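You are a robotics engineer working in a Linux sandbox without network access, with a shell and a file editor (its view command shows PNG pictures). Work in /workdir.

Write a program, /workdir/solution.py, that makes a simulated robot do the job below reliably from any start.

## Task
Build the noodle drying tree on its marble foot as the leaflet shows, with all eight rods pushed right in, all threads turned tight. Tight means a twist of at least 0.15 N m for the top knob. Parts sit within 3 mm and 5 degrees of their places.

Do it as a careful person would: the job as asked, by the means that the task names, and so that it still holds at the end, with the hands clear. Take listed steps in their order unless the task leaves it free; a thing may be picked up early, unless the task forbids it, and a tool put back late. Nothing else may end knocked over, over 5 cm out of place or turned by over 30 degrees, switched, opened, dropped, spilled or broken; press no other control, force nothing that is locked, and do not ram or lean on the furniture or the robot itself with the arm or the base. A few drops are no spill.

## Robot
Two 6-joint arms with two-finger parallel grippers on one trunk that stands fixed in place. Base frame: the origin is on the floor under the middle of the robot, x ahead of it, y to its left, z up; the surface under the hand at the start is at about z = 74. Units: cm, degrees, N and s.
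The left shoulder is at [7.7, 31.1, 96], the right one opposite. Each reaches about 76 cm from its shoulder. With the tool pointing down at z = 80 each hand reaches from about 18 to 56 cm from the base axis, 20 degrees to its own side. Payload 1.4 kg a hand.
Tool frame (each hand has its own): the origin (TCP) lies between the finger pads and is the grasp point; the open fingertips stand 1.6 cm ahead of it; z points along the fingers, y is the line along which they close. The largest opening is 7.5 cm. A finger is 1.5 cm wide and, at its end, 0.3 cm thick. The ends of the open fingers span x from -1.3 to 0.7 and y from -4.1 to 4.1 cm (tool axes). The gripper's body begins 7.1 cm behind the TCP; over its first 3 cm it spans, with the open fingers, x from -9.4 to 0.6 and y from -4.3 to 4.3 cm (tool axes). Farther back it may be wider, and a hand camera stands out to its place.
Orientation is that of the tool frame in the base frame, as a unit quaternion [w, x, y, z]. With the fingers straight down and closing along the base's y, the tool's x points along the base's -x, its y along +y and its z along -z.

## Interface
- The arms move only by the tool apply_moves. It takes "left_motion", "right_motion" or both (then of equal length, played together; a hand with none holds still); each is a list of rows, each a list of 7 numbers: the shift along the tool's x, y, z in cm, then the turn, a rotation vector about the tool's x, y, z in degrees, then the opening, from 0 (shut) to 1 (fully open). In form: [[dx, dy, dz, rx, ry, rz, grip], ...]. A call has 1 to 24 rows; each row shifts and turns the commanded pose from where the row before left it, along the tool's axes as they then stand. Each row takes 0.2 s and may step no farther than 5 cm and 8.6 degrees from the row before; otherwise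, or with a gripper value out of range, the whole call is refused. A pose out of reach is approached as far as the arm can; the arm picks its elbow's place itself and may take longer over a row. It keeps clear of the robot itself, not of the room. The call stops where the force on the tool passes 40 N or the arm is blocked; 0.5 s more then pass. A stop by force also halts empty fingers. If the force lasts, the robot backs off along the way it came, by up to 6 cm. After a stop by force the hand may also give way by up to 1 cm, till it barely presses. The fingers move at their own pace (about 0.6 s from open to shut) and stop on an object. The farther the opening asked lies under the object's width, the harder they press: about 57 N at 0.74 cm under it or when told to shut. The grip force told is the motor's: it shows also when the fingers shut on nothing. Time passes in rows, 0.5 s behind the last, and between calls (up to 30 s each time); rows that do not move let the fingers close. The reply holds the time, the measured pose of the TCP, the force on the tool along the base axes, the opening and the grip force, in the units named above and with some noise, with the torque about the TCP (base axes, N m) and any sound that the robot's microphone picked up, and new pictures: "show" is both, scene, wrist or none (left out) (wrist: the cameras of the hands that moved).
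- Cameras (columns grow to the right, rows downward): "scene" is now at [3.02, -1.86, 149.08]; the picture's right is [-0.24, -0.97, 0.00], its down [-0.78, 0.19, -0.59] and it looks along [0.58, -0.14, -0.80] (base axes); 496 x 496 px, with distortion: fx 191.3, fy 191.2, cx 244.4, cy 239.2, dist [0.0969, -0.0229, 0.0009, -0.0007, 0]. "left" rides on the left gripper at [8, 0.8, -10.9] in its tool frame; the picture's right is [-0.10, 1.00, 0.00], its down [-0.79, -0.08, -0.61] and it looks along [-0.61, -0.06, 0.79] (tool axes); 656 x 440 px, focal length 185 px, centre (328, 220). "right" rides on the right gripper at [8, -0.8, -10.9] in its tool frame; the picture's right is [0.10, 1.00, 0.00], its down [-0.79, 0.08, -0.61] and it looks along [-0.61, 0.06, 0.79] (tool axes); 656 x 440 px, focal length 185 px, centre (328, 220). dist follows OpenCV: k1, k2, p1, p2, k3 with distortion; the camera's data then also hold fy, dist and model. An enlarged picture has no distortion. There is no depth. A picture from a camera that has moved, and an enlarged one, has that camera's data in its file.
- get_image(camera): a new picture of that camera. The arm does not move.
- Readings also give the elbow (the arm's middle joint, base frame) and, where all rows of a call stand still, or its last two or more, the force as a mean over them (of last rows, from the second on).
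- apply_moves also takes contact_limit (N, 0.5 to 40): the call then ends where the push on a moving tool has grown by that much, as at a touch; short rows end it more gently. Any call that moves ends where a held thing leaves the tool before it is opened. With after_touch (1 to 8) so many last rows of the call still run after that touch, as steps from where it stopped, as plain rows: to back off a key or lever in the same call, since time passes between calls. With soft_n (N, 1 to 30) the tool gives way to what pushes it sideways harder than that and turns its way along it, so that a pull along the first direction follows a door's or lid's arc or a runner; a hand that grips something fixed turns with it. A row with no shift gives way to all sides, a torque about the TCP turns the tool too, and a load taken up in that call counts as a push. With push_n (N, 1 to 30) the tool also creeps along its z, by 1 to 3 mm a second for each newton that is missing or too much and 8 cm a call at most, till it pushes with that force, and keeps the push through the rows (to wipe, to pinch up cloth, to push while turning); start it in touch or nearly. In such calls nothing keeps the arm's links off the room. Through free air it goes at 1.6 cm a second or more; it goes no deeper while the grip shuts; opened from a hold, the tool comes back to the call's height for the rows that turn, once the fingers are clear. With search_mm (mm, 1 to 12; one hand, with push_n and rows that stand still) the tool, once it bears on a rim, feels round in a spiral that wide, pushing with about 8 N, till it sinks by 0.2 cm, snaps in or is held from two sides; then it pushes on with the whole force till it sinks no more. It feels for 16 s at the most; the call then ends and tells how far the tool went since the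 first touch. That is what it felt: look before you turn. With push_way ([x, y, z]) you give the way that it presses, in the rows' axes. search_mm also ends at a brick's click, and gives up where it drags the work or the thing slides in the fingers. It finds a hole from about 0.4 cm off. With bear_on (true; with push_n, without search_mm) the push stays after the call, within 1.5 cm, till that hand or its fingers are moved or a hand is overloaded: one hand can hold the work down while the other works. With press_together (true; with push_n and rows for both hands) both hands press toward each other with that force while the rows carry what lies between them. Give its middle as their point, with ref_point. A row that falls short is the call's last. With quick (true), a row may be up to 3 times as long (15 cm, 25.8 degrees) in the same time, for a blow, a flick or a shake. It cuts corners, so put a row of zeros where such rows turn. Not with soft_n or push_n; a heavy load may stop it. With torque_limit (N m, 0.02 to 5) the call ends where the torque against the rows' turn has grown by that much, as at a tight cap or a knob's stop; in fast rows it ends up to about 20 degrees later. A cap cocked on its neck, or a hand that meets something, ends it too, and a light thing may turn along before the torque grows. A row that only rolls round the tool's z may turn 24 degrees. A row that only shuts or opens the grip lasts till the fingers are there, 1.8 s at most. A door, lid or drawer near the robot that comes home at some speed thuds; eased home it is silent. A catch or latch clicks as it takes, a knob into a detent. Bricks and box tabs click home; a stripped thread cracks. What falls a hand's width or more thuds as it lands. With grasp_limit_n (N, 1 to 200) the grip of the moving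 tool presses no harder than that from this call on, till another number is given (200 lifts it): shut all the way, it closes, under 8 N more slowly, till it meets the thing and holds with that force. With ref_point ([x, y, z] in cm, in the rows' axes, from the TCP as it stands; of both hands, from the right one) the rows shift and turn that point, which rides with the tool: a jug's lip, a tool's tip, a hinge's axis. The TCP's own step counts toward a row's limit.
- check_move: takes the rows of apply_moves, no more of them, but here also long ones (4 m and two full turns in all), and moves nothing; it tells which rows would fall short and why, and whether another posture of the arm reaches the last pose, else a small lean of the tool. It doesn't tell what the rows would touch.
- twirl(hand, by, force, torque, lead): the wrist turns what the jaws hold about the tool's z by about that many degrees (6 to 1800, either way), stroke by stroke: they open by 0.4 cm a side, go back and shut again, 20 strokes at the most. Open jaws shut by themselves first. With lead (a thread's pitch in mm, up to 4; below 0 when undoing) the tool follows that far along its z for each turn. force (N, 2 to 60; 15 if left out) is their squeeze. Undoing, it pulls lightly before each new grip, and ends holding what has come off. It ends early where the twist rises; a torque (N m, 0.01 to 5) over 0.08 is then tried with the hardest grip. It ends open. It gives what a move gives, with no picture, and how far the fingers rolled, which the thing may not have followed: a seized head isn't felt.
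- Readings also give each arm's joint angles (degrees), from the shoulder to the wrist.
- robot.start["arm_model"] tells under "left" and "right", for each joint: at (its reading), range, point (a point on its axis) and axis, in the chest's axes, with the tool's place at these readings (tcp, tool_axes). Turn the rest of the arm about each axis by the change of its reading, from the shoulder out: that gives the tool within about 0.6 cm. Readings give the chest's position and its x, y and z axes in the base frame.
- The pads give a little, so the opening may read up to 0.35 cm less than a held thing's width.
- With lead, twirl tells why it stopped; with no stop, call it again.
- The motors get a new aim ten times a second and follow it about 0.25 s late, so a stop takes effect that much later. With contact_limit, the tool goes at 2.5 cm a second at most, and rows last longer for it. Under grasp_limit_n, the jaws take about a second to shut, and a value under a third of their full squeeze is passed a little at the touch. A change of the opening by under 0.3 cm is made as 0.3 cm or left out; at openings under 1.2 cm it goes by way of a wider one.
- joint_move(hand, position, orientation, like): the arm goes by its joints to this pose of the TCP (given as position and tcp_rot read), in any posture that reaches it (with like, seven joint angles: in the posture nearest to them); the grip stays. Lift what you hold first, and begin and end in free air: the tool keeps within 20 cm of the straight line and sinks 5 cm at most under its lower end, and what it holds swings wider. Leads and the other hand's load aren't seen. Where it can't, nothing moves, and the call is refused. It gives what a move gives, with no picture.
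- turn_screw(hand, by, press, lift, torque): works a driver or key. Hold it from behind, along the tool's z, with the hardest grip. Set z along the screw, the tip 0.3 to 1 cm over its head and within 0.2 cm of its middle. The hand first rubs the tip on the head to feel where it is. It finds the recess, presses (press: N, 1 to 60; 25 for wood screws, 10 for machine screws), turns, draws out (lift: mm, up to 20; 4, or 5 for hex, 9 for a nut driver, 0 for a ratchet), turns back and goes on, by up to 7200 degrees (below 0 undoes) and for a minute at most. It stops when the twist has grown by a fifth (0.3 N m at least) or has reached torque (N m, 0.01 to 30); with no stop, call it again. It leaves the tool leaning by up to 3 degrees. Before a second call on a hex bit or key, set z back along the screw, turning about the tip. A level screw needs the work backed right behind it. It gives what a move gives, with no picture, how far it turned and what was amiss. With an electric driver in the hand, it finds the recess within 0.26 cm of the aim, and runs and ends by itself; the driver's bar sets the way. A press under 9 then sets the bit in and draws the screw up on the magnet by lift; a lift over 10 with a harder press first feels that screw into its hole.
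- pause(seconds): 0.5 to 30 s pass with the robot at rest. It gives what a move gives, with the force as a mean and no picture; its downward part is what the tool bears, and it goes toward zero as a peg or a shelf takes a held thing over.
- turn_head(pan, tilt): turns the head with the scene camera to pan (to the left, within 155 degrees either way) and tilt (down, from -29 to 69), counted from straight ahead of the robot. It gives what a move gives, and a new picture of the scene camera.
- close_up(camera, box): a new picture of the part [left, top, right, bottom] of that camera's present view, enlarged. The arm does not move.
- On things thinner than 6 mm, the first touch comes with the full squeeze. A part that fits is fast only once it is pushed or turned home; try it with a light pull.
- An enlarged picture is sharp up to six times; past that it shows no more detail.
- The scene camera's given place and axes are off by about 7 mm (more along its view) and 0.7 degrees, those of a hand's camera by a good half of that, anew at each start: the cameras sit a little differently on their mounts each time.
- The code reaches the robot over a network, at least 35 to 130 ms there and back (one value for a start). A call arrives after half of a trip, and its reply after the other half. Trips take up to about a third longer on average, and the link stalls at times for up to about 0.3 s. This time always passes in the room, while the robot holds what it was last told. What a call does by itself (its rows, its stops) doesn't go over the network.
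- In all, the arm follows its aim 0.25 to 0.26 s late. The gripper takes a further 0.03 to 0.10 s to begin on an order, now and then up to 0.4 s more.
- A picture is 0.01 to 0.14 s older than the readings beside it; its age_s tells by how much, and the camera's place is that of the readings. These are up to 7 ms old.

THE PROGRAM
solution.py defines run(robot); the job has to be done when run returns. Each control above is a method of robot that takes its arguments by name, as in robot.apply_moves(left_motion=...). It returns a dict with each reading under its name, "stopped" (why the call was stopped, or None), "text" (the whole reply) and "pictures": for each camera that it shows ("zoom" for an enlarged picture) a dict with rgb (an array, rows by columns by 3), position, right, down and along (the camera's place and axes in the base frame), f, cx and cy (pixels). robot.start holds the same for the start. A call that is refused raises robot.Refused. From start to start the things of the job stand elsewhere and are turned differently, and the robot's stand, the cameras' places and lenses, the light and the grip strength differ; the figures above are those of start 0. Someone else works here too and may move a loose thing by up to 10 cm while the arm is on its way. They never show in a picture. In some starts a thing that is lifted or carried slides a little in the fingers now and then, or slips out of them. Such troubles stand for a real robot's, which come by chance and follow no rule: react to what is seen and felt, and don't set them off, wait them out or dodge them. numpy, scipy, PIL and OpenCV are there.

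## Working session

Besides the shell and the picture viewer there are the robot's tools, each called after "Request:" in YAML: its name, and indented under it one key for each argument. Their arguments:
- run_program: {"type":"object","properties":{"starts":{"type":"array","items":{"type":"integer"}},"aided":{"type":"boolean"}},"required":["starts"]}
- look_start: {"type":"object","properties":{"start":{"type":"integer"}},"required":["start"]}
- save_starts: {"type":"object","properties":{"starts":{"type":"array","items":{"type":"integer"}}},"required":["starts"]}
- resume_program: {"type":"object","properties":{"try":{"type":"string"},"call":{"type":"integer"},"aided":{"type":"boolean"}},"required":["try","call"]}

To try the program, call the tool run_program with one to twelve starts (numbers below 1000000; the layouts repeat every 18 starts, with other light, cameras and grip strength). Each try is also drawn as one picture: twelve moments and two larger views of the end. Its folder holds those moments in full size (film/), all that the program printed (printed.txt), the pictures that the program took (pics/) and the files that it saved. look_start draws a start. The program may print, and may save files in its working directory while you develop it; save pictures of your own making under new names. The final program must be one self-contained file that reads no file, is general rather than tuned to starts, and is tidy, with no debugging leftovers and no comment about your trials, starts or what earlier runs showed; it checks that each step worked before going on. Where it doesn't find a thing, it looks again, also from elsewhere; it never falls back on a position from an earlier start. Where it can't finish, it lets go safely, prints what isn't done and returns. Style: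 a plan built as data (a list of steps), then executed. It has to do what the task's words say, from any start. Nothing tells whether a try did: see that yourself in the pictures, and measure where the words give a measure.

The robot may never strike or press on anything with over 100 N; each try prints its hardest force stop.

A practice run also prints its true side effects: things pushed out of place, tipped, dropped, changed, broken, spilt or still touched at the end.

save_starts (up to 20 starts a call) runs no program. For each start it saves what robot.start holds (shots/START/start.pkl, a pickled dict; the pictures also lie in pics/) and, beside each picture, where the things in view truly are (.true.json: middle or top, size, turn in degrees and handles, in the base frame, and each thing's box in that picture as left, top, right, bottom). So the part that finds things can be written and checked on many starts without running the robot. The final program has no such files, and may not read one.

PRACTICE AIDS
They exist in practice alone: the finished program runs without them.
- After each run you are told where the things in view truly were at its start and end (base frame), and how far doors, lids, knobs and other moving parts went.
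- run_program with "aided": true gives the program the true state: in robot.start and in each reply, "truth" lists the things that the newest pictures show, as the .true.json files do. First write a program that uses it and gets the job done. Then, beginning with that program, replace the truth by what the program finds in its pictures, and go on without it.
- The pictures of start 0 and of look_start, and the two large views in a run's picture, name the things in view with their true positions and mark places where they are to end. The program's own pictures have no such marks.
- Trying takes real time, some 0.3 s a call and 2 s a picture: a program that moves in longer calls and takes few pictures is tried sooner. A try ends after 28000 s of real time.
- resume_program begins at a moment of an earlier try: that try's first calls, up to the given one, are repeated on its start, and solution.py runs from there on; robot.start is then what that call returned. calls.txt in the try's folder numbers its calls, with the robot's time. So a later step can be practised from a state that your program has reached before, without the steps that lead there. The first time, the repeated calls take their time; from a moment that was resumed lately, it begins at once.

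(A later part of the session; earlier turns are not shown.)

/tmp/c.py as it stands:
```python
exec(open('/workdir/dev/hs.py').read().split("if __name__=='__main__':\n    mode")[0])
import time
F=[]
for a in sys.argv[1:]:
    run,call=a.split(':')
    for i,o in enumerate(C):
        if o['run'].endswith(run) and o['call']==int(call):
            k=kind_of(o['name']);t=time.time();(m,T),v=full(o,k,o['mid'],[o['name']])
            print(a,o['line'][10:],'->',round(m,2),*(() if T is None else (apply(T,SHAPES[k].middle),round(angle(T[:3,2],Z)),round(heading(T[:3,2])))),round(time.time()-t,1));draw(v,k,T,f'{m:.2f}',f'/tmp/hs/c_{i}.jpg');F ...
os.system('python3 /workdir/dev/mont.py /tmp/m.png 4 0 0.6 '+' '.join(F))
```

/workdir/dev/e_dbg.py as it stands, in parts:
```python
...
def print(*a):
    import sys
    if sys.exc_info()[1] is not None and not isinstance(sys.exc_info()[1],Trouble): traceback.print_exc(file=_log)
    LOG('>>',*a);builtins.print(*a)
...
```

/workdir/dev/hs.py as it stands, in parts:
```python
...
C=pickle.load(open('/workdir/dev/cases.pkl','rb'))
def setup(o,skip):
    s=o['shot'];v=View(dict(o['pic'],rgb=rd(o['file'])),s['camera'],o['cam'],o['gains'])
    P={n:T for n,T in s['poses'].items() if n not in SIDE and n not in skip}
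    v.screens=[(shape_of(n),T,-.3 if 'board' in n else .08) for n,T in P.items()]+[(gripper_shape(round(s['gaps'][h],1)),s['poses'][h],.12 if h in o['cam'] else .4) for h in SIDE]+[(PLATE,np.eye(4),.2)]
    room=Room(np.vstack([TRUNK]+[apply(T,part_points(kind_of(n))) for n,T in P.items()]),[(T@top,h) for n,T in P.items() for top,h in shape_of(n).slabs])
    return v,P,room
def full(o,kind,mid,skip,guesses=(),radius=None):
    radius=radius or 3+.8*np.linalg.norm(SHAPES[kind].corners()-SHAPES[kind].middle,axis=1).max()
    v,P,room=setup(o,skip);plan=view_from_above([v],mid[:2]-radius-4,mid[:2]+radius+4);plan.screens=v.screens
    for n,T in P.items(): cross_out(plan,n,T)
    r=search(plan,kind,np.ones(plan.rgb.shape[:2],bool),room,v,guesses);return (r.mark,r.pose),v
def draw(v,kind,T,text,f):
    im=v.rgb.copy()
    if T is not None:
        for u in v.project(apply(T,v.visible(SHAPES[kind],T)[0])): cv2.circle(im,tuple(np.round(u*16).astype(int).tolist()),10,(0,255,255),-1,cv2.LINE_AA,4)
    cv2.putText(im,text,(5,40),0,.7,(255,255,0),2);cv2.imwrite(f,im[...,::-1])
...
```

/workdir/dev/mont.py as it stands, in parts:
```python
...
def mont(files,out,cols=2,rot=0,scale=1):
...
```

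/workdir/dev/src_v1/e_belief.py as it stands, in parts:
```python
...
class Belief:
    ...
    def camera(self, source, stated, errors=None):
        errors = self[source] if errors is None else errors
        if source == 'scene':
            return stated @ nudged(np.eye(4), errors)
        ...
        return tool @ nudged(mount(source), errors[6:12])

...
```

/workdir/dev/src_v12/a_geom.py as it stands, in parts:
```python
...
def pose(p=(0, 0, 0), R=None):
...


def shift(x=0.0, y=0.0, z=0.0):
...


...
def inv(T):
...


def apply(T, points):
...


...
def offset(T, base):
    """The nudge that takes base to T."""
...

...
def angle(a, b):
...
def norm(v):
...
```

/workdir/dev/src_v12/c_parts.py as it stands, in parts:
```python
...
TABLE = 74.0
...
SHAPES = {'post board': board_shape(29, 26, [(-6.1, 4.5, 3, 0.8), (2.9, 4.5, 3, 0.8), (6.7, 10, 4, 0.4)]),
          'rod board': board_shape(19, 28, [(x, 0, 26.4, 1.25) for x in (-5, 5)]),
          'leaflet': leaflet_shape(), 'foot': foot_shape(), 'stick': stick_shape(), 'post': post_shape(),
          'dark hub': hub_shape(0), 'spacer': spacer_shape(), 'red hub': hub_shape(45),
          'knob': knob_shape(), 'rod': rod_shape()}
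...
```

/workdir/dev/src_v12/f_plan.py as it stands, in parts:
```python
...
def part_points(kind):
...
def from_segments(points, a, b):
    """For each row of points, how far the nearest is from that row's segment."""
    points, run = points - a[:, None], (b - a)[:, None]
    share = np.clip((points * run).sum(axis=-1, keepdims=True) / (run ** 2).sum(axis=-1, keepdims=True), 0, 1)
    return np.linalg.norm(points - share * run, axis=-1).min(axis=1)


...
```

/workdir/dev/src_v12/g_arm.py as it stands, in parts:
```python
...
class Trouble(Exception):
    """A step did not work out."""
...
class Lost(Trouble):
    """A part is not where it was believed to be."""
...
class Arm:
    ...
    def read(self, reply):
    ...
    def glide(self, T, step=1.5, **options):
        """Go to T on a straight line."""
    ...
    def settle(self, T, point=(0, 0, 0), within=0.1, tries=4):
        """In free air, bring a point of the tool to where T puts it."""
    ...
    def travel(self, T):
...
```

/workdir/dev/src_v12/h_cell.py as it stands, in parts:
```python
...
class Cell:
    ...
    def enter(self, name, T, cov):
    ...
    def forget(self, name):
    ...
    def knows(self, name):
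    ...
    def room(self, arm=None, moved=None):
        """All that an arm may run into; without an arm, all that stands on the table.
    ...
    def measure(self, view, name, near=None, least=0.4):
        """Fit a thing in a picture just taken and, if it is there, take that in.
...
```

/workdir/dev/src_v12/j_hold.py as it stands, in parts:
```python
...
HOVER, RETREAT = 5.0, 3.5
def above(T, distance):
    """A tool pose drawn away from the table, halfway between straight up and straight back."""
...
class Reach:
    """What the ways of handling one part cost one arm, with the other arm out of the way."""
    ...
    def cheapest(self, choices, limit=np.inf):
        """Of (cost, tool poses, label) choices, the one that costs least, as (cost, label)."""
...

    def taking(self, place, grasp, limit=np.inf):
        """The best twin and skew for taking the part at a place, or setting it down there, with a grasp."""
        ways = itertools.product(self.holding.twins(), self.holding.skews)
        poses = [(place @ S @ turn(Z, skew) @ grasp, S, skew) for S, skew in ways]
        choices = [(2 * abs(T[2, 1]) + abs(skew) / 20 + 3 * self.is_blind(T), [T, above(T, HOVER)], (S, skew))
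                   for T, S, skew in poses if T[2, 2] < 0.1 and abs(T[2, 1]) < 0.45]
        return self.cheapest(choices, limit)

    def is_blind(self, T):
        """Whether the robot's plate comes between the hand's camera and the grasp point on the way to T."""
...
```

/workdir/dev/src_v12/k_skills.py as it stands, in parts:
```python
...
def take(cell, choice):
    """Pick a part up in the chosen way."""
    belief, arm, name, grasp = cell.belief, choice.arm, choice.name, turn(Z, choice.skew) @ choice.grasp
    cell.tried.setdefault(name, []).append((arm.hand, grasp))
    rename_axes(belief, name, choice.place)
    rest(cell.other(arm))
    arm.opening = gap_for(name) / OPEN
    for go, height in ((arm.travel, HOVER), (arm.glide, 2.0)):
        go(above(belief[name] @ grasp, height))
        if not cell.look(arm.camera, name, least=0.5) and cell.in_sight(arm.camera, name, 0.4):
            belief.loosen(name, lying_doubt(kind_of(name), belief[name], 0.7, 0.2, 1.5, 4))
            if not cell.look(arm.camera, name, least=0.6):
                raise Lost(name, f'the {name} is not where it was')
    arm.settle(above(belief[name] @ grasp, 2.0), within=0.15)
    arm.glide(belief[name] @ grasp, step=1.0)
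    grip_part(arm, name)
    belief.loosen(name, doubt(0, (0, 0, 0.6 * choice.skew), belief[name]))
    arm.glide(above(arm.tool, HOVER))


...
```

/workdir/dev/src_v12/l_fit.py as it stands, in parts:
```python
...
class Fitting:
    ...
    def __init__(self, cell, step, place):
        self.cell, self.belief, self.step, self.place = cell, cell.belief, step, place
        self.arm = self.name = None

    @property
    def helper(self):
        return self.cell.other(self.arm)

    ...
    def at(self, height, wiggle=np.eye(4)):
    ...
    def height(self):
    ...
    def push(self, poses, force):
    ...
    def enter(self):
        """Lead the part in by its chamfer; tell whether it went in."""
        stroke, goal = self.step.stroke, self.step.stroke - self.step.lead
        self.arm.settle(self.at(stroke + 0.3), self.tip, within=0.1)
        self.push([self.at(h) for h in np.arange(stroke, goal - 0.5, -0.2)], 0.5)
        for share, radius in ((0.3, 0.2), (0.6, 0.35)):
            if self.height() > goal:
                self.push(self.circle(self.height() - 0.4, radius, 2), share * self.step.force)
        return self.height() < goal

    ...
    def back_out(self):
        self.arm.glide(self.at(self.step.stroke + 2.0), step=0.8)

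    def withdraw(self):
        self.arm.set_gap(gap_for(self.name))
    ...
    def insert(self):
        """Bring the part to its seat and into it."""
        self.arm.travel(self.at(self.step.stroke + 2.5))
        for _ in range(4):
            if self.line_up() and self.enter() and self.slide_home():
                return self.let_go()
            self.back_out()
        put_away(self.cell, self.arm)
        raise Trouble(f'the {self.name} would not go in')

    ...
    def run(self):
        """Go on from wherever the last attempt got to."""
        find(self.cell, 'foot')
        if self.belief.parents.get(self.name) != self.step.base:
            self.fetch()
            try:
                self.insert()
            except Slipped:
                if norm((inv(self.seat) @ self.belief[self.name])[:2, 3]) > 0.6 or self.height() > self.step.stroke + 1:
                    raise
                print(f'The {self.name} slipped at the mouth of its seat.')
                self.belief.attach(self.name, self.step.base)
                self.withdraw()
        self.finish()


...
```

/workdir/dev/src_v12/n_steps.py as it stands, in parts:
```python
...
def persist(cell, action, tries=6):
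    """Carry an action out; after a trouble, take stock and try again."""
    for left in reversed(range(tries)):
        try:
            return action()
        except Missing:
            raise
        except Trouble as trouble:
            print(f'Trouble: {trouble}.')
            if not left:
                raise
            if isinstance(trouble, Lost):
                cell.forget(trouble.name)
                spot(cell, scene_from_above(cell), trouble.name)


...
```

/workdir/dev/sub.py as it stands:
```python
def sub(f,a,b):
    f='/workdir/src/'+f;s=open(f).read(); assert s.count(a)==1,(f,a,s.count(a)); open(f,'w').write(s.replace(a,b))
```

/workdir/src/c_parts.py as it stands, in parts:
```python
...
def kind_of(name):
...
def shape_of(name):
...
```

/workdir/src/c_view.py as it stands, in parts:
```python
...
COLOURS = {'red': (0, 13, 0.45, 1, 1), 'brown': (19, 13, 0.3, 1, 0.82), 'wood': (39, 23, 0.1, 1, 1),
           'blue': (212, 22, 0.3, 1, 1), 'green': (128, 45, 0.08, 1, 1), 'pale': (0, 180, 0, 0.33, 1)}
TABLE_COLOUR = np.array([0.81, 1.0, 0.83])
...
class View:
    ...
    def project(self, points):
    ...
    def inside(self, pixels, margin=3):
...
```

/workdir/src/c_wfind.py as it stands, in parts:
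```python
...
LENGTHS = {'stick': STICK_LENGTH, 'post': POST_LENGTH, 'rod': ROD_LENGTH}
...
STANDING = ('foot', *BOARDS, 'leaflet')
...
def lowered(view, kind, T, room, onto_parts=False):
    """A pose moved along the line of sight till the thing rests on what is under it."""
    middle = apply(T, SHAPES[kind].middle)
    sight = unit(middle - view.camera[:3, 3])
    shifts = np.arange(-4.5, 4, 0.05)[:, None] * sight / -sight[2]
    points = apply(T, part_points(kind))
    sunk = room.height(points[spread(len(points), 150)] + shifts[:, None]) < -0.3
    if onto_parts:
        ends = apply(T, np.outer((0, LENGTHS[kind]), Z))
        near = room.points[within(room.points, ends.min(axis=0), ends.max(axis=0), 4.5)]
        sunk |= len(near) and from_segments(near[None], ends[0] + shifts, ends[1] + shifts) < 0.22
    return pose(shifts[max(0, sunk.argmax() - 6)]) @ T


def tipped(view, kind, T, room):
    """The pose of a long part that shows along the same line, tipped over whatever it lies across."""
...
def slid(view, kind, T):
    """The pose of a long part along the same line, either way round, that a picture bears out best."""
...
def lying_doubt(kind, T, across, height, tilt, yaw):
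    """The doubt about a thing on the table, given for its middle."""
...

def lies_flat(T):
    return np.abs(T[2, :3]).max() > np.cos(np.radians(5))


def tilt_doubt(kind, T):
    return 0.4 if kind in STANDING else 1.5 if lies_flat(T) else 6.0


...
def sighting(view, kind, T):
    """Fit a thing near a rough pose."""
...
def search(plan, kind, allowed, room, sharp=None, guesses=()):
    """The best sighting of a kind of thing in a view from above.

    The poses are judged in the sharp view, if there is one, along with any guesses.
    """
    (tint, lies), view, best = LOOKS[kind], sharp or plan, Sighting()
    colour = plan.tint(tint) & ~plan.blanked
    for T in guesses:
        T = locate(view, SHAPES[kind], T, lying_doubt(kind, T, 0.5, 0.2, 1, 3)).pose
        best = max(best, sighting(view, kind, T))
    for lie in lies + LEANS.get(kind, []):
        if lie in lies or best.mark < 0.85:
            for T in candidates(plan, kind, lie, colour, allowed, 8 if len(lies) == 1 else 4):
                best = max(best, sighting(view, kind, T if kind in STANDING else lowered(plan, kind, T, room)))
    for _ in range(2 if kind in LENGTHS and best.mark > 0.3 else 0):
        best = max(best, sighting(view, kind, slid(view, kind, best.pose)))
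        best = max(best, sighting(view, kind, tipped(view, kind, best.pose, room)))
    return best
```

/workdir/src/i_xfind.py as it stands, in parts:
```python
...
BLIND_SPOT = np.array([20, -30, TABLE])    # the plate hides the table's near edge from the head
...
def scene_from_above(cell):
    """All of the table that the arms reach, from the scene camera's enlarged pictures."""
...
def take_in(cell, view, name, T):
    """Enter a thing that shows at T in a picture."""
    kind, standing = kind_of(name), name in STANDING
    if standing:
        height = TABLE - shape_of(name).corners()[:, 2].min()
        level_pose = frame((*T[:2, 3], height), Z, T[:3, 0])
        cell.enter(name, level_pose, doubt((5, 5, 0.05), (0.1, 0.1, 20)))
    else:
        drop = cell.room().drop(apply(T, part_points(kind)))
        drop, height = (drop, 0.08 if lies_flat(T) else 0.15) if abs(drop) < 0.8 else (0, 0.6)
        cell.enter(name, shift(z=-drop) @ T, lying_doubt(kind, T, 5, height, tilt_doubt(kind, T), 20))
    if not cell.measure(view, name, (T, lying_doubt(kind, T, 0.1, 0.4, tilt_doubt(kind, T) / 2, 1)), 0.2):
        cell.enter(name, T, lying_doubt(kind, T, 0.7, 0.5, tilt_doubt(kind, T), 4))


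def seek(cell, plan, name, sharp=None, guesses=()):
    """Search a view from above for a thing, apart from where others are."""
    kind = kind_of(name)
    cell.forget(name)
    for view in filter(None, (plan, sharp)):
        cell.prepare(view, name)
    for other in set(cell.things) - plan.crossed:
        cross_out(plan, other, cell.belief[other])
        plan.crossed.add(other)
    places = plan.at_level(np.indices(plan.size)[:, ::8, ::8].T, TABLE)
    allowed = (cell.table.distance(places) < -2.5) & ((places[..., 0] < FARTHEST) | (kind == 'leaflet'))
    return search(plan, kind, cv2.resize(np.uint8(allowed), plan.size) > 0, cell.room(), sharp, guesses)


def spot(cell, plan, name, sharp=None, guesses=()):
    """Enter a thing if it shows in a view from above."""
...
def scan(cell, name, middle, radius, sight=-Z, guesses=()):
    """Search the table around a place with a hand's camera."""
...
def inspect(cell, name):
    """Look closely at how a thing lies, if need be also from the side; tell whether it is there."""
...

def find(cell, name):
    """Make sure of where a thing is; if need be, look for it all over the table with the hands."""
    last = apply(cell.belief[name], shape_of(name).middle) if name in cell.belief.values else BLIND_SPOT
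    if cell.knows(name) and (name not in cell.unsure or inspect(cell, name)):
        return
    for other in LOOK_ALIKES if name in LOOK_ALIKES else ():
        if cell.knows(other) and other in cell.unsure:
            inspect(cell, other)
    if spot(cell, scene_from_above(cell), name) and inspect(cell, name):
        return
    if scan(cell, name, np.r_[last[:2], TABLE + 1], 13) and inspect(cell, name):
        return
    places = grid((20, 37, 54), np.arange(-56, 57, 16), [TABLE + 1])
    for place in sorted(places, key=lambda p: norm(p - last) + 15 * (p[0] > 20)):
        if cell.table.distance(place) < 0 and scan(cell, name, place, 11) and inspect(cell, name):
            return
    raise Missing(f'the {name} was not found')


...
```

View /tmp/m.png

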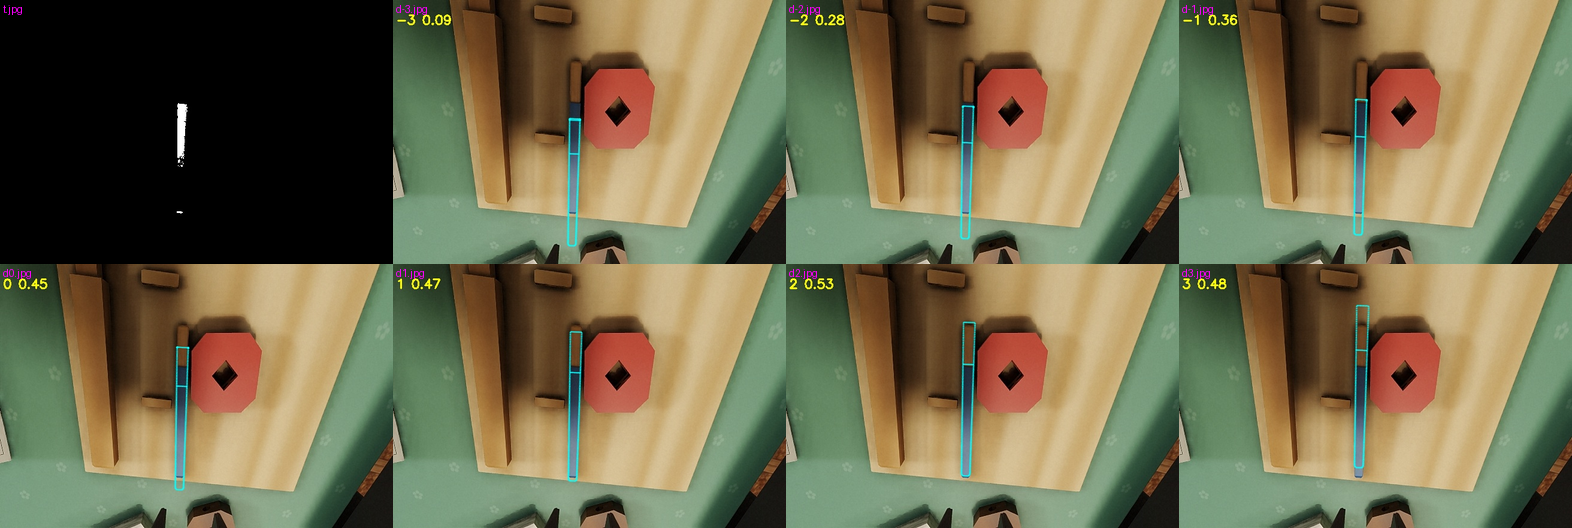

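```bash
cd /workdir; export OMP_NUM_THREADS=1; cat > /tmp/d1.py <<'E'
exec(open('/workdir/dev/hs.py').read().split("if __name__=='__main__':\n    mode")[0])
def hsv(v):
    b=np.minimum(cv2.blur(v.rgb,(3,3))*np.float32(v.gains/255),1);return cv2.cvtColor(b,cv2.COLOR_RGB2HSV)
o=C[705];v,_,_=setup(o,[]);h=hsv(v)
for r in range(175,356,20): print(r,h[r,int(304-(r-175)*5/180)])
R=[]
for i,o in enumerate(C):
    if o['name']=='stick' and o['T'] is not None:
        v,_,_=setup(o,['stick']);h=hsv(v);p=v.project(apply(o['T'],SHAPES['stick'].filling));p=np.round(p[v.inside(p)]).astype(int)
        q=h[p[:,1],p[:,0]];R.append((np.percentile(q[:,1],15).round(2),np.percentile(q[:,0],[15,85]).round(),i))
R.sort(key=lambda r:r[0]);print(R[:12],len(R))
E
python3 /tmp/d1.py
```

```text
175 [227.16   0.48   0.27]
195 [227.74   0.42   0.28]
215 [227.06   0.43   0.3 ]
235 [231.4    0.39   0.37]
255 [232.03   0.36   0.49]
275 [233.21   0.31   0.6 ]
295 [240.2    0.23   0.68]
315 [241.62   0.23   0.7 ]
335 [242.75   0.24   0.74]
355 [233.14   0.28   0.6 ]
[(np.float32(0.14), array([198., 202.]), 511), (np.float32(0.17), array([195., 203.]), 0), (np.float32(0.17), array([220., 267.]), 601), (np.float32(0.18), array([211., 221.]), 648), (np.float32(0.19), array([209., 212.]), 575), (np.float32(0.22), array([208., 210.]), 730), (np.float32(0.24), array([225., 238.]), 705), (np.float32(0.26), array([213., 221.]), 236), (np.float32(0.27), array([212., 216.]), 419), (np.float32(0.28), array([211., 215.]), 216), (np.float32(0.31), array([209., 211.]), 296), (np.float32(0.32), array([209., 211.]), 14)] 99
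```

```bash
cd /workdir; export OMP_NUM_THREADS=1; python3 - <<'E'
exec(open('/workdir/dev/sub.py').read())
sub('c_view.py',"'blue': (212, 22, 0.3, 1, 1)","'blue': (222, 34, 0.16, 1, 1)")
E
python3 /tmp/c.py 046_start2:99; cat > /tmp/d2.py <<'E'
exec(open('/workdir/dev/hs.py').read().split("if __name__=='__main__':\n    mode")[0])
o=C[692];k='rod'
(m,T),v=full(o,k,o['mid'],[o['name']]);_,P,room=setup(o,[o['name']])
F=[]
def sh(T,t):
    r=sighting(v,k,T);print(t,round(r.rank,2),round(r.mark,2),apply(r.pose,SHAPES[k].middle),round(angle(r.pose[:3,2],Z)),'from',apply(T,SHAPES[k].middle),round(angle(T[:3,2],Z)))
    draw(v,k,r.pose,f'{t} {r.mark:.2f}',f'/tmp/hs/d{t}.jpg');F.append(f'/tmp/hs/d{t}.jpg');return r.pose
A=sh(T,'a');B=sh(tipped(v,k,A,room),'b');D=sh(slid(v,k,B),'c');E=sh(tipped(v,k,D,room),'d')
print(P['foot'][:3,3])
os.system('python3 /workdir/dev/mont.py /tmp/m.png 4 0 0.6 '+' '.join(F))
E
python3 /tmp/d2.py; grep -n "TRUTH" runs/046_start1/dbg.txt | tail -4 | cut -c1-400
```

```text
046_start2:99 99 right stick mark 0.63 [ 37.03 -18.99  75.62] tilt 90 -> 0.96 [ 36.72 -17.59  75.51] 91 -80 4.1
a 10.95 0.82 [34.53 -4.95 76.84] 89 from [34.59 -5.05 77.1 ] 89
b 9.48 0.72 [34.5  -4.85 76.51] 71 from [34.57 -4.8  76.14] 74
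c 15.55 0.96 [33.78 -4.35 76.5 ] 74 from [33.88 -4.35 76.23] 71
d 15.32 0.97 [33.81 -4.31 76.27] 75 from [33.8  -4.23 76.  ] 76
[ 45.2  -11.18  77.13]
562:TRUTH rod 2 [([38.9, 10.0, 76.2], 84, -176.0), ([34.6, 14.1, 76.3], 90, -7.0), ([44.7, 13.0, 76.3], 90, -7.0), ([51.5, 12.3, 76.3], 90, -7.0)]
579:TRUTH rod 3 [([40.7, 9.0, 76.3], 83, 164.0), ([34.5, 14.1, 76.3], 90, -6.0), ([38.9, 2.8, 76.7], 80, -85.0), ([51.5, 12.3, 76.3], 90, -6.0)]
591:TRUTH rod 3 [([40.7, 9.1, 76.3], 84, 171.0), ([34.5, 14.1, 76.3], 90, -6.0), ([39.3, 3.1, 76.7], 80, -128.0), ([51.5, 12.3, 76.3], 90, -6.0)]
602:TRUTH rod 3 [([40.7, 9.1, 76.3], 84, 171.0), ([34.5, 14.1, 76.3], 90, -6.0), ([39.3, 3.1, 76.7], 80, -128.0), ([51.5, 12.3, 76.3], 90, -6.0)]
```

View /tmp/m.png

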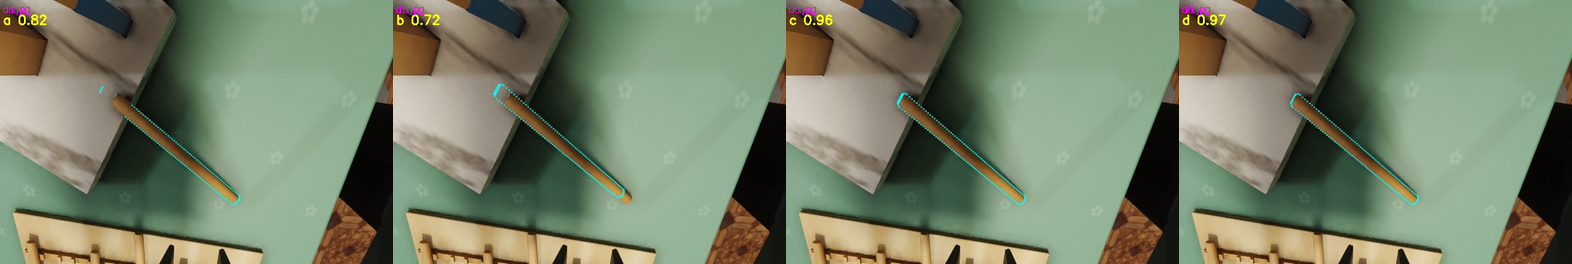

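```bash
cd /workdir; export OMP_NUM_THREADS=1; python3 - <<'E'
exec(open('/workdir/dev/sub.py').read())
sub('c_wfind.py',"""        best = max(best, sighting(view, kind, slid(view, kind, best.pose)))
        best = max(best, sighting(view, kind, tipped(view, kind, best.pose, room)))
""","""        for T in (best.pose, sighting(view, kind, tipped(view, kind, best.pose, room)).pose):
            best = max(best, sighting(view, kind, slid(view, kind, T)))
""")
E
python3 /tmp/c.py 046_start2:99 046_start1:775 046_start1:860 046_start1:892
(timeout 560 python3 dev/hs.py full stick > /tmp/o1.txt 2>&1 &  timeout 560 python3 dev/hs.py full rod > /tmp/o2.txt 2>&1; wait); cat /tmp/o1.txt /tmp/o2.txt
```

```text
046_start2:99 99 right stick mark 0.63 [ 37.03 -18.99  75.62] tilt 90 -> 0.96 [ 36.72 -17.59  75.51] 91 -80 5.9
046_start1:775 c775 right rod 2 mark 0.82 [34.57 -5.18 77.25] tilt 89 -> 0.96 [33.8  -4.34 76.43] 105 142 5.5
046_start1:860 c860 left  rod 3 mark 0.70 [38.76  2.94 77.75] tilt 89 -> 0.75 [38.65  2.85 77.34] 86 -51 6.1
046_start1:892 c892 left  rod 3 mark 0.70 [39.15  3.47 77.83] tilt 89 -> 0.78 [39.01  3.11 76.84] 98 131 6.3
Traceback (most recent call last):
  File "/workdir/dev/hs.py", line 29, in <module>
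    elif mode=='full': (m,T),v=full(o,kind,mid,[o['name']])
                               ~~~~^^^^^^^^^^^^^^^^^^^^^^^^
  File "/workdir/dev/hs.py", line 14, in full
    r=search(plan,kind,np.ones(plan.rgb.shape[:2],bool),room,v,guesses);return (r.mark,r.pose),v
  File "sol", line 862, in search
  File "sol", line 784, in tipped
  File "sol", line 776, in lowered
numpy._core._exceptions._UFuncOutputCastingError: Cannot cast ufunc 'bitwise_or' output from dtype('int64') to dtype('bool') with casting rule 'same_kind'
Traceback (most recent call last):
  File "/workdir/dev/hs.py", line 29, in <module>
    elif mode=='full': (m,T),v=full(o,kind,mid,[o['name']])
                               ~~~~^^^^^^^^^^^^^^^^^^^^^^^^
  File "/workdir/dev/hs.py", line 14, in full
    r=search(plan,kind,np.ones(plan.rgb.shape[:2],bool),room,v,guesses);return (r.mark,r.pose),v
  File "sol", line 862, in search
  File "sol", line 784, in tipped
  File "sol", line 776, in lowered
numpy._core._exceptions._UFuncOutputCastingError: Cannot cast ufunc 'bitwise_or' output from dtype('int64') to dtype('bool') with casting rule 'same_kind'
```

```bash
cd /workdir; export OMP_NUM_THREADS=1; python3 - <<'E'
exec(open('/workdir/dev/sub.py').read())
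sub('c_wfind.py',"""        sunk |= len(near) and from_segments(near[None], ends[0] + shifts, ends[1] + shifts) < 0.22
""","""        sunk |= from_segments(near[None], ends[0] + shifts, ends[1] + shifts) < 0.22
""")
sub('f_plan.py',"return np.linalg.norm(points - share * run, axis=-1).min(axis=1)","return np.linalg.norm(points - share * run, axis=-1).min(axis=1, initial=np.inf)")
E
python3 /tmp/c.py 046_start1:860 046_start1:892 >/dev/null; python3 dev/mont.py /tmp/m.png 2 0 1 $(ls -t /tmp/hs/c_*.jpg | head -2)
(timeout 560 python3 dev/hs.py full stick > /tmp/o1.txt 2>&1 &  timeout 560 python3 dev/hs.py full rod > /tmp/o2.txt 2>&1; wait); cat /tmp/o1.txt /tmp/o2.txt
```

```text
full rod 32 median 0.805 0.48#471(4.5,178) 0.49#470(8.3,178) 0.50#467(8.5,178) 0.51#469(8.3,179) 0.52#466(5.2,1) 0.52#472(4.5,2) 0.73#125(0.2,0) 0.75#695(0.2,178) 0.75#697(5.4,35) 0.77#13(0.1,1) | off: 0.77#552(9.8,3) 0.77#553(2.5,1) 0.77#662(0.1,179) 0.78#696(0.7,5) 0.80#432(0.2,179) 0.80#554(2.5,0) 0.82#546(0.5,179) 0.83#551(0.3,178) 0.86#744(0.1,179) 0.87#677(0.2,9) 0.88#549(0.0,180) 0.89#745(0.0,179) 0.95#676(0.1,178) 0.96#692(1.7,165) 0.97#746(0.9,17) 0.98#678(0.2,179)
```

View /tmp/m.png

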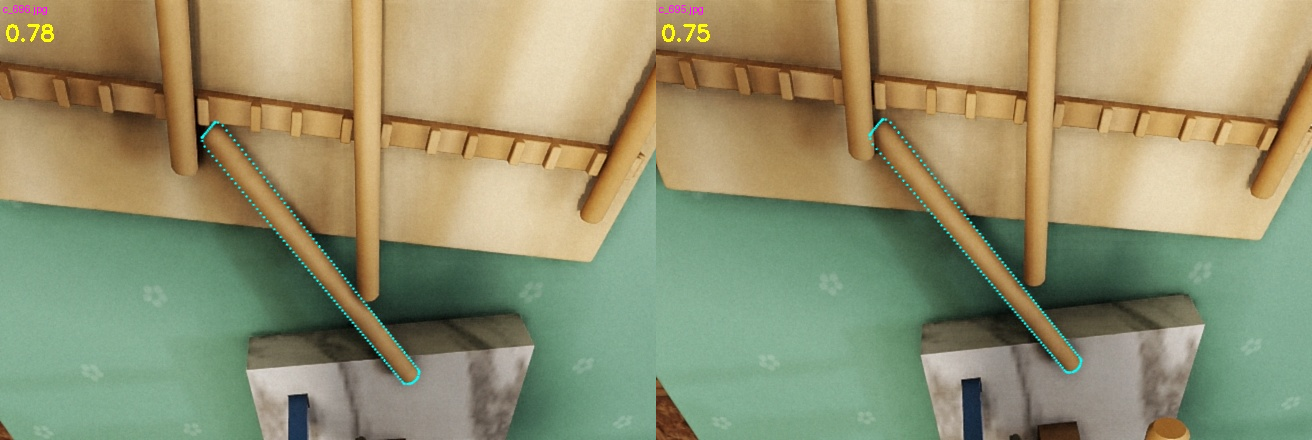

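```bash
cd /workdir; export OMP_NUM_THREADS=1; (nohup python3 dev/hs.py full stick > /tmp/o1.txt 2>&1 &) ; grep -n ">>\|DROPPED" runs/046_start1/dbg.txt | cut -c1-150; grep -n "slipped out" runs/046_start1/dbg.txt | head -1
```

```text
69:DROPPED stick row 17 [ 39.24 -13.43  88.86]
70:>> Trouble: the stick was let fall.
104:>> Done: stand the lifting stick in the foot.
109:>> Trouble: the fingers missed the post.
124:DROPPED post row 3 [ 49.61 -35.28  84.27]
125:>> Trouble: the post was let fall.
158:>> Done: stand the post in the foot.
164:DROPPED dark hub row 1 [ 29.68 -25.26  84.27]
165:>> Trouble: the dark hub was let fall.
200:>> Done: slide the dark hub onto the post.
207:DROPPED spacer row 6 [ 41.59 -21.71  93.44]
208:>> Trouble: the spacer was let fall.
243:>> Done: slide the spacer onto the post.
250:DROPPED red hub row 6 [ 45.12 -38.71  91.07]
251:>> Trouble: the red hub was let fall.
293:>> Done: slide the red hub onto the post.
300:DROPPED knob row 10 [ 53.86 -37.48  91.92]
301:>> Trouble: the knob was let fall.
443:>> Done: screw the knob on tight.
450:DROPPED rod 8 row 7 [43.23 13.59 96.2 ]
451:>> Trouble: the rod 8 was let fall.
531:DROPPED rod 2 row 12 [35.38 -0.32 94.44]
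532:>> Trouble: the rod 2 was let fall.
561:>> Trouble: the rod 2 slipped out of the fingers.
577:DROPPED rod 3 row 12 [37.25  3.42 88.64]
578:>> Trouble: the rod 3 was let fall.
590:>> Trouble: the fingers missed the rod 3.
601:>> Trouble: the rod 3 is not where it was.
616:>> Trouble: the fingers missed the rod 3.
617:>> Stopped: the fingers missed the rod 3.
619:>> Not done: push four rods into the dark hub.
620:>> Not done: push four rods into the red hub.
621:>> Not done: make sure that all eight rods are right in.
561:>> Trouble: the rod 2 slipped out of the fingers.
```

```bash
cd /workdir; sed -n 531,578p runs/046_start1/dbg.txt | cut -c1-210
```

```text
DROPPED rod 2 row 12 [35.38 -0.32 94.44]
>> Trouble: the rod 2 was let fall.
TRUTH rod 2 [([38.9, 10.0, 76.2], 84, -176.0), ([34.6, 14.1, 76.3], 90, -7.0), ([44.7, 13.0, 76.3], 90, -7.0), ([34.1, -4.4, 76.2], 75, -142.0), ([51.5, 12.3, 76.3], 90, -7.0)]
 search273 c772 scene rod 2 mark 0.87 [33.13 -4.33 77.61] tilt 90
  fit274 c772 scene rod 2 sup 0.80 n 183 d [ 0.01  0.   -0.04 -0.   -0.    0.  ]
  fit275 c775 right foot sup 0.90 n 139 d [ 0.05  0.1   0.06 -0.01 -0.19  0.19]
  fit276 c775 right rod board sup 0.82 n 127 d [ 0.    0.02 -0.01  0.01  0.15 -0.15]
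 search277 c775 right rod 2 mark 0.82 [34.57 -5.18 77.25] tilt 89
  fit278 c775 right rod 2 sup 0.72 n 155 d [ 0.    0.01 -0.02 -0.06 -0.09 -0.04]
TAKE c775 cpu272 rod 2 right cost 0.52 [-0.68  0.    7.68] skew 0 lean 75
  fit279 c777 right rod 2 sup 0.61 n 168 d [-0.37  0.05  0.81  0.13 -8.55 -2.46]
  fit280 c779 right rod 2 sup 0.60 n 168 d [-0.01  0.01 -0.12  0.11  0.14  0.02]
c782 t1140 cpu273 taken right p [32.87 -4.33 82.87] F [ 0.8 -1.5 -0.7] gap 0.76 [ 0.    0.    0.02 -0.16 -0.22 -0.04]
  fit281 c784 right dark hub sup 0.87 n 165 d [-0.03 -0.07 -0.   -0.08 -0.27  0.04]
  fit282 c784 right rod 2 sup 0.71 n 103 d [ 0.06  0.35 -0.35 -0.24 -0.55 -1.43]
  fit283 c788 left  dark hub sup 0.71 n 175 d [-0.04 -0.01 -0.03 -0.02 -0.1   0.09]
  fit284 c788 left  rod 2 sup 0.31 n 154 d [-0.02  0.01 -0.03 -1.32 -2.22 -2.08]
  fit285 c789 left  dark hub sup 0.70 n 175 d [ 0.01 -0.02 -0.01 -0.01 -0.04  0.08]
  fit286 c789 left  rod 2 sup 0.84 n 155 d [-0.89  0.63  0.06 -1.85 -3.05 -3.59]
  fit287 c791 right dark hub sup 0.78 n 135 d [-0.03 -0.    0.01  0.05  0.24 -0.12]
  fit288 c791 right rod 2 sup 0.87 n 51 d [ 0.05 -0.04 -0.02 -0.06 -0.    0.02]
  fit289 c792 left  dark hub sup 0.74 n 236 d [ 0.   -0.06 -0.01 -0.04  0.09 -0.07]
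  fit290 c792 left  rod 2 sup 0.62 n 70 d [ 0.   -0.04  0.03 -0.07 -0.13 -0.14]
c792 t1152 cpu275 lined right p [36.25 -7.09 92.46] F [-1.3 -1.2 -0.4] gap 0.76 [-0.    0.12  2.72 -0.25 -0.1   0.26] doubt [0.02 0.02 0.02 0.33 0.25 0.23]
c797 t1158 cpu275  push 0.5 n9 right p [38.19 -8.18 92.52] F [-0.2 -0.1 -0.8] gap 0.76 [-0.02 -0.01  0.49 -0.17  0.29  0.06]
c798 t1159 cpu275  push 1.0 n4 right p [38.71 -8.6  92.6 ] F [-1.2  0.4  0.3] gap 0.76 [-0.2   0.   -0.19  0.01  0.86  0.14]
c799 t1161 cpu275  push 1.0 n4 right p [39.23 -8.79 92.68] F [-0.5 -0.4 -0.2] gap 0.76 [-0.09 -0.13 -0.7   0.11  0.11 -0.14]
c800 t1162 cpu275  push 1.0 n4 right p [39.37 -8.76 92.7 ] F [-4.5  0.   1.1] gap 0.76 [ 0.05 -0.26 -0.79 -0.16 -0.64 -0.46]
c801 t1164 cpu275  push 2.5 n4 right p [39.52 -8.84 92.79] F [-2.5  1.9  1.2] gap 0.76 [-0.04 -0.32 -0.97 -0.15 -0.38 -0.4 ]
  ! c802 stopped in row 1 (right hand): the held thing left the tool; the commanded pose is now the measured one ['stopped in row 1 (right hand): the held thing left the tool; the commanded pose is now the meas
>> Trouble: the rod 2 slipped out of the fingers.
TRUTH rod 2 [([38.9, 10.0, 76.2], 84, -176.0), ([34.6, 14.1, 76.3], 90, -7.0), ([44.7, 13.0, 76.3], 90, -7.0), ([51.5, 12.3, 76.3], 90, -7.0)]
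 search291 c823 scene rod 2 mark 0.73 [45.72 -6.76 77.81] tilt 90
  fit292 c823 scene rod 2 sup 0.62 n 163 d [-0.    0.    0.02  0.02  0.03 -0.01]
  fit293 c826 right foot sup 0.91 n 169 d [-0.07  0.07 -0.03  0.16  0.07 -0.07]
  fit294 c826 right rod board sup 0.66 n 76 d [ 0.01 -0.01 -0.03 -0.    0.03 -0.04]
 search295 c826 right rod 2 mark 0.48 [48.32  0.25 75.5 ] tilt 90
  fit296 c828 right foot sup 0.07 n 219 d [ 0.02 -0.01  0.03 -0.04 -0.02  0.02]
  fit297 c828 right post board sup 0.86 n 43 d [ 0.01  0.09 -0.28  0.3   0.05  0.  ]
  fit298 c828 right rod board sup 0.87 n 31 d [-0.01 -0.18  0.04 -0.   -0.05 -0.03]
 search299 c828 right rod 2 mark 0.45 [42.21 -0.99 76.91] tilt 90
TAKE c828 cpu287 rod 3 left cost 1.48 [1.08 0.   8.12] skew 0 lean -60
  fit300 c832 left  rod 3 sup 0.87 n 184 d [ 0.25  0.03 -0.16  0.04 -0.08  0.52]
  fit301 c834 left  rod 3 sup 0.83 n 186 d [-0.09 -0.1  -0.    0.24 -0.24 -0.14]
c838 t1222 cpu288 taken left p [44.39 15.35 82.09] F [-0.2 -1.1 -0.8] gap 0.84 [ 0.11  0.    0.06  0.03  0.03 -0.02]
  ! c839 None ['heard: thud']
DROPPED rod 3 row 12 [37.25  3.42 88.64]
>> Trouble: the rod 3 was let fall.
```

```bash
cd /workdir; python3 - <<'E'
exec(open('/workdir/dev/sub.py').read())
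# (a)
sub('l_fit.py',"""        self.arm = self.name = None

    @property
    def helper""","""        self.arm = self.name = None
        self.engaged = False    # whether the held part has been led up to the mouth or into it

    @property
    def helper""")
sub('l_fit.py',"""        self.arm.settle(self.at(stroke + 0.3), self.tip, within=0.1)
        self.push(""","""        self.arm.settle(self.at(stroke + 0.3), self.tip, within=0.1)
        self.engaged = True
        self.push(""")
sub('l_fit.py',"""        self.arm.glide(self.at(self.step.stroke + 2.0), step=0.8)
""","""        self.arm.glide(self.at(self.step.stroke + 2.0), step=0.8)
        self.engaged = False
""")
sub('l_fit.py',"""        self.arm.travel(self.at(self.step.stroke + 2.5))
        for _ in range(4):""","""        self.engaged = False
        self.arm.travel(self.at(self.step.stroke + 2.5))
        for _ in range(4):""")
sub('l_fit.py',"""                if norm((inv(self.seat) @ self.belief[self.name])[:2, 3]) > 0.6 or self.height() > self.step.stroke + 1:
                    raise
""","""                aside = norm((inv(self.seat) @ self.belief[self.name])[:2, 3])
                if not self.engaged and (aside > 0.6 or self.height() > self.step.stroke + 1):
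                    raise
""")
# (b)
sub('j_hold.py',"""        choices = [(2 * abs(T[2, 1]) + abs(skew) / 20 + 3 * self.is_blind(T), [T, above(T, HOVER)], (S, skew))
                   for T, S, skew in poses if T[2, 2] < 0.1 and abs(T[2, 1]) < 0.45]
        return self.cheapest(choices, limit)
""","""        choices = [(self.awkwardness(T) + abs(skew) / 20, [T, above(T, HOVER)], (S, skew))
                   for T, S, skew in poses if T[2, 2] < 0.1 and abs(T[2, 1]) < 0.75]
        return self.cheapest(choices, limit)

    def awkwardness(self, T):
        \"\"\"The fingers are to shut on a level line, and in view of the hand's camera.\"\"\"
        slant = abs(T[2, 1])
        return 2 * slant + 8 * max(0, slant - 0.45) + 3 * self.is_blind(T)
""")
# (c)
sub('i_xfind.py',"""def find(cell, name):
    \"\"\"Make sure of where a thing is; if need be, look for it all over the table with the hands.\"\"\"
    last = apply(cell.belief[name], shape_of(name).middle) if name in cell.belief.values else BLIND_SPOT
    if cell.knows(name) and (name not in cell.unsure or inspect(cell, name)):
        return
    for other in LOOK_ALIKES if name in LOOK_ALIKES else ():
        if cell.knows(other) and other in cell.unsure:
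            inspect(cell, other)
    if spot(cell, scene_from_above(cell), name) and inspect(cell, name):
        return
    if scan(cell, name, np.r_[last[:2], TABLE + 1], 13) and inspect(cell, name):
        return
    places""","""def last_place(cell, name):
    if name not in cell.belief.values:
        return BLIND_SPOT
    return np.r_[apply(cell.belief[name], shape_of(name).middle)[:2], TABLE + 1]


def look_again(cell, name):
    \"\"\"Search with the scene camera, then with a hand where a thing was last; tell whether it was found.\"\"\"
    last = last_place(cell, name)
    cell.forget(name)
    for other in LOOK_ALIKES if name in LOOK_ALIKES else ():
        if cell.knows(other) and other in cell.unsure:
            inspect(cell, other)
    if spot(cell, scene_from_above(cell), name) and inspect(cell, name):
        return True
    return scan(cell, name, last, 13) and inspect(cell, name)


def find(cell, name):
    \"\"\"Make sure of where a thing is; if need be, look for it all over the table with the hands.\"\"\"
    last = last_place(cell, name)
    if cell.knows(name) and (name not in cell.unsure or inspect(cell, name)) or look_again(cell, name):
        return
    places""")
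sub('n_steps.py',"""    for left in reversed(range(tries)):
        try:
            return action()
""","""    lost = []
    for left in reversed(range(tries)):
        try:
            while lost:
                look_again(cell, lost.pop())
            return action()
""")
sub('n_steps.py',"""                cell.forget(trouble.name)
                spot(cell, scene_from_above(cell), trouble.name)
""","""                lost.append(trouble.name)
""")
# (d)
sub('k_skills.py',"""                raise Lost(name, f'the {name} is not where it was')
    arm.settle(""","""                raise Lost(name, f'the {name} is not where it was')
        change = offset(belief[name] @ grasp, choice.place @ grasp)
        if (norm(change[:3]) > 1 or norm(change[3:]) > 6) and not Reach(cell, arm, name).allows(belief[name] @ grasp):
            raise Trouble(f'the {name} lies otherwise than it seemed')
    arm.settle(""")
sub('j_hold.py',"""    def taking(self, place, grasp, limit=np.inf):""","""    def allows(self, T):
        return self.cheapest([(0.0, [T], True)])[1]

    def taking(self, place, grasp, limit=np.inf):""")
E
grep -n "def inspect" -A12 src/i_xfind.py; cat /tmp/o1.txt
```

```text
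122:def inspect(cell, name):
123-    """Look closely at how a thing lies, if need be also from the side; tell whether it is there."""
124-    shape, guess = shape_of(name), cell.belief[name]
125-    middle, radius = apply(guess, shape.middle), np.linalg.norm(shape.corners() - shape.middle, axis=1).max()
126-    for sight in (-Z, Y * np.sign(middle[1]) - Z):
127-        if scan(cell, name, middle, 0.8 * radius + 3, sight, [guess]):
128-            cell.unsure.discard(name)
129-            return True
130-    cell.forget(name)
131-    return False
132-
133-
134-def last_place(cell, name):
```

```bash
cd /workdir; python3 - <<'E'
exec(open('/workdir/dev/sub.py').read())
sub('c_wfind.py',"""def lies_flat(T):
    return np.abs(T[2, :3]).max() > np.cos(np.radians(5))
""","""def lies_flat(T, degrees=5):
    return np.abs(T[2, :3]).max() > np.cos(np.radians(degrees))
""")
sub('c_wfind.py',"1.5 if lies_flat(T) else 6.0","1.5 if lies_flat(T, 2.5 if kind in LENGTHS else 5) else 6.0")
sub('i_xfind.py',"""    last = last_place(cell, name)
    cell.forget(name)
    for other""","""    last = last_place(cell, name)
    for other""")
sub('n_steps.py',"""            if isinstance(trouble, Lost):
                lost.append(trouble.name)
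""","""            if isinstance(trouble, Slipped):
                cell.forget(trouble.name)
            if isinstance(trouble, Lost):
                lost.append(trouble.name)
""")
E
export OMP_NUM_THREADS=1; python3 /tmp/c.py 046_start1:860 046_start1:892 046_start1:775; cat dev/sur.py; cat /tmp/o1.txt
```

```text
046_start1:860 c860 left  rod 3 mark 0.70 [38.76  2.94 77.75] tilt 89 -> 0.74 [38.65  2.87 77.39] 87 -51 7.1
046_start1:892 c892 left  rod 3 mark 0.70 [39.15  3.47 77.83] tilt 89 -> 0.78 [39.01  3.11 76.84] 98 131 7.0
046_start1:775 c775 right rod 2 mark 0.82 [34.57 -5.18 77.25] tilt 89 -> 0.96 [33.8  -4.34 76.43] 105 142 6.5
"""offline: the survey of a run, with the present src"""
import sys,os,glob,pickle,json
import numpy as np
from PIL import Image
src=open('/workdir/dev/head.py').read()+''.join(open(f).read() for f in sorted(glob.glob('/workdir/src/*.py')))
exec(compile(src,'sol','exec'))
np.set_printoptions(precision=2,suppress=True,linewidth=200)
GAIN=np.ones(3)
def rd(f): return np.clip(np.array(Image.open(f).convert('RGB'))*GAIN,0,255).astype(np.uint8)
def load_survey(run_dir):
    log=pickle.load(open(run_dir+'/log.pkl','rb'));start=log[0][2]
    for c,p in start['pictures'].items(): p['rgb']=rd(f'{run_dir}/pics/000_{c}.png')
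    class R: pass
    R.start=start;cell=Cell(R);views=[]
    files=sorted(glob.glob(run_dir+'/pics/*_zoom.png'),key=lambda f:int(os.path.basename(f).split('_')[0]))
    for n,k,d in log[1:]:
        if n=='close_up' and k['camera']=='scene':
            views.append(View(dict(d['pictures']['zoom'],rgb=rd(files.pop(0))),cell.belief['scene camera'],'scene camera',cell.gains['scene camera']))
        elif views: break
        elif 'left_position' in d:
            for a in cell.arms.values(): a.read(d)
    return cell,views
def do_survey(run_dir,verbose=True):
    global scene_from_above
    cell,views=load_survey(run_dir);cell.plans=[]
    def sfa(c): c.plans.append(view_from_above(views,*REACHED));return c.plans[-1]
    scene_from_above=sfa
    k=int(run_dir.split('start')[-1])%18
    truth={t['name']:t for t in json.load(open(f'/workdir/shots/{k}/pics/000_scene.true.json'))['things']}
    survey(cell);return cell,truth
if __name__=='__main__':
    for d in sys.argv[1:]:
        marks={}
        Cell.note_search=lambda s,p,sh,n,m,T:marks.__setitem__(n,m)
        cell,truth=do_survey(d)
        print(d,'furn',len(cell.furniture)-len(TRUNK),'rods',sum(map(cell.knows,RODS)),*(f"{n}:{marks.get(n,0):.2f}"+(str(np.round(apply(cell.belief[n],shape_of(n).middle)[:2]).astype(int)).replace(' ',',').replace(',,',',') if cell.knows(n) else '-') for n in STANDING+PARTS))
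        cv2.imwrite('/tmp/plan.png',cell.plans[0].rgb[...,::-1])
```

```bash
cd /workdir; python3 - <<'E'
exec(open('/workdir/dev/sub.py').read())
sub('i_xfind.py',"""        drop = cell.room().drop(apply(T, part_points(kind)))
        drop, height = (drop, 0.08 if lies_flat(T) else 0.15) if abs(drop) < 0.8 else (0, 0.6)
        cell.enter(name, shift(z=-drop) @ T, lying_doubt(kind, T, 5, height, tilt_doubt(kind, T), 20))
    if not cell.measure(view, name, (T, lying_doubt(kind, T, 0.1, 0.4, tilt_doubt(kind, T) / 2, 1)), 0.2):
        cell.enter(name, T, lying_doubt(kind, T, 0.7, 0.5, tilt_doubt(kind, T), 4))
""","""        drop = cell.room().drop(apply(T, part_points(kind)))
        drop, height = (drop, 0.08 if tilt < 2 else 0.35) if abs(drop) < 0.8 else (0, 0.6)
        cell.enter(name, shift(z=-drop) @ T, lying_doubt(kind, T, 5, height, tilt, 20))
    if not cell.measure(view, name, (T, lying_doubt(kind, T, 0.1, 0.4, tilt / 2, 1)), 0.2):
        cell.enter(name, T, lying_doubt(kind, T, 0.7, 0.5, tilt, 4))
""")
sub('i_xfind.py',"""    kind, standing = kind_of(name), name in STANDING
    if standing:
""","""    kind = kind_of(name)
    tilt = tilt_doubt(kind, T)
    if name in STANDING:
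""")
E
export OMP_NUM_THREADS=1; ls shots | tr '\n' ' '; cat /tmp/o1.txt; timeout 550 python3 dev/sur2.py 0 runs/044_start8[2-9] runs/044_start9[0-2] 2>&1 | cut -c1-220
```

```text
0 1 10 11 12 13 14 15 16 17 2 200 201 202 203 204 205 206 207 208 209 210 211 212 213 214 215 216 217 218 219 220 221 222 223 224 225 226 227 228 229 230 231 232 233 234 235 236 237 238 239 240 241 242 243 244 245 246 247 248 249 250 251 252 253 254 255 256 257 258 259 3 4 5 6 7 8 9 044_start82 [1. 1. 1.] [1.   1.04 1.08] rods 8 leaflet [ 57. -41.] clutter minx [68. 15.] [] K 0.72 S 0.84 P 0.69
044_start83 [1. 1. 1.] [1.07 1.06 1.  ] rods 8 leaflet [ 64. -43.] clutter minx [55. 57.] [] K 0.78 S 0.86 P 0.68
044_start84 [1. 1. 1.] [1.08 1.   1.14] rods 8 leaflet [ 68. -36.] clutter minx None [] K 0.88 S 0.84 P 0.71
044_start85 [1. 1. 1.] [1.   1.01 1.01] rods 8 leaflet [ 56. -32.] clutter minx None [] K 0.68 S 0.89 P 0.74
044_start86 [1. 1. 1.] [1.04 1.   1.15] rods 8 leaflet [ 66. -34.] clutter minx None [] K 0.81 S 0.89 P 0.73
044_start87 [1. 1. 1.] [1.05 1.04 1.  ] rods 8 leaflet [ 61. -41.] clutter minx None [] K 0.90 S 0.86 P 0.71
044_start88 [1. 1. 1.] [1.06 1.04 1.  ] rods 8 leaflet [ 54. -41.] clutter minx [69. 35.] ['spacer missing 0.00'] K 0.83 S 0.00 P 0.71
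```

```bash
cd /workdir; grep "search" runs/044_start88/dbg.txt | head -14; cat /tmp/o1.txt; ps aux | grep hs.py | head -2
```

```text
 search1 c18 scene foot mark 0.93 [39.02 -7.48 75.46] tilt 0
 search3 c18 scene post board mark 0.89 [ 33.23 -36.84  74.23] tilt 0
 search5 c18 scene rod board mark 0.92 [34.97 19.92 74.32] tilt 0
 search7 c18 scene leaflet mark 0.84 [ 55.67 -40.97  74.34] tilt 0
 search17 c18 scene stick mark 0.81 [ 38.   -34.8   76.26] tilt 90
 search19 c18 scene red hub mark 0.69 [ 20.56 -38.36  76.23] tilt 1
 search21 c18 scene dark hub mark 0.90 [ 27.41 -29.99  76.4 ] tilt 1
 search23 c18 scene post mark 0.71 [ 43.32 -37.77  76.32] tilt 89
 search25 c18 scene knob mark 0.83 [ 28.7  -38.42  76.48] tilt 0
 search27 c18 scene spacer mark 0.00 [ 13.55 -43.32  75.65] tilt 0
 search39 c35 right knob mark 0.81 [ 28.34 -38.09  76.8 ] tilt 1
 search41 c50 scene spacer mark 0.37 [ 18.83 -24.22  76.06] tilt 22
 search47 c53 left  spacer mark 0.88 [ 17.8  -24.32  75.29] tilt 90
 search50 c57 right spacer mark 0.91 [ 17.94 -24.21  75.47] tilt 90
full stick 99 median 0.84 0.74#101(0.2,0) 0.74#451(0.6,1) 0.76#729(0.1,1) 0.77#46(0.7,0) 0.77#654(0.5,0) 0.77#698(0.5,0) 0.78#109(0.6,0) 0.78#296(0.2,1) 0.78#589(0.4,0) 0.78#795(0.4,0) | off: 0.84#669(0.7,3) 0.84#771(0.7,3) 0.84#801(0.7,5) 0.86#236(0.7,1) 0.88#412(0.7,1) 0.90#395(0.7,1) 0.90#601(0.8,2) 0.91#575(0.7,3) 0.96#705(1.5,179)
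agent    10120  0.0  0.0   4320  2696 ?        S    13:36   0:00 grep hs.py
```

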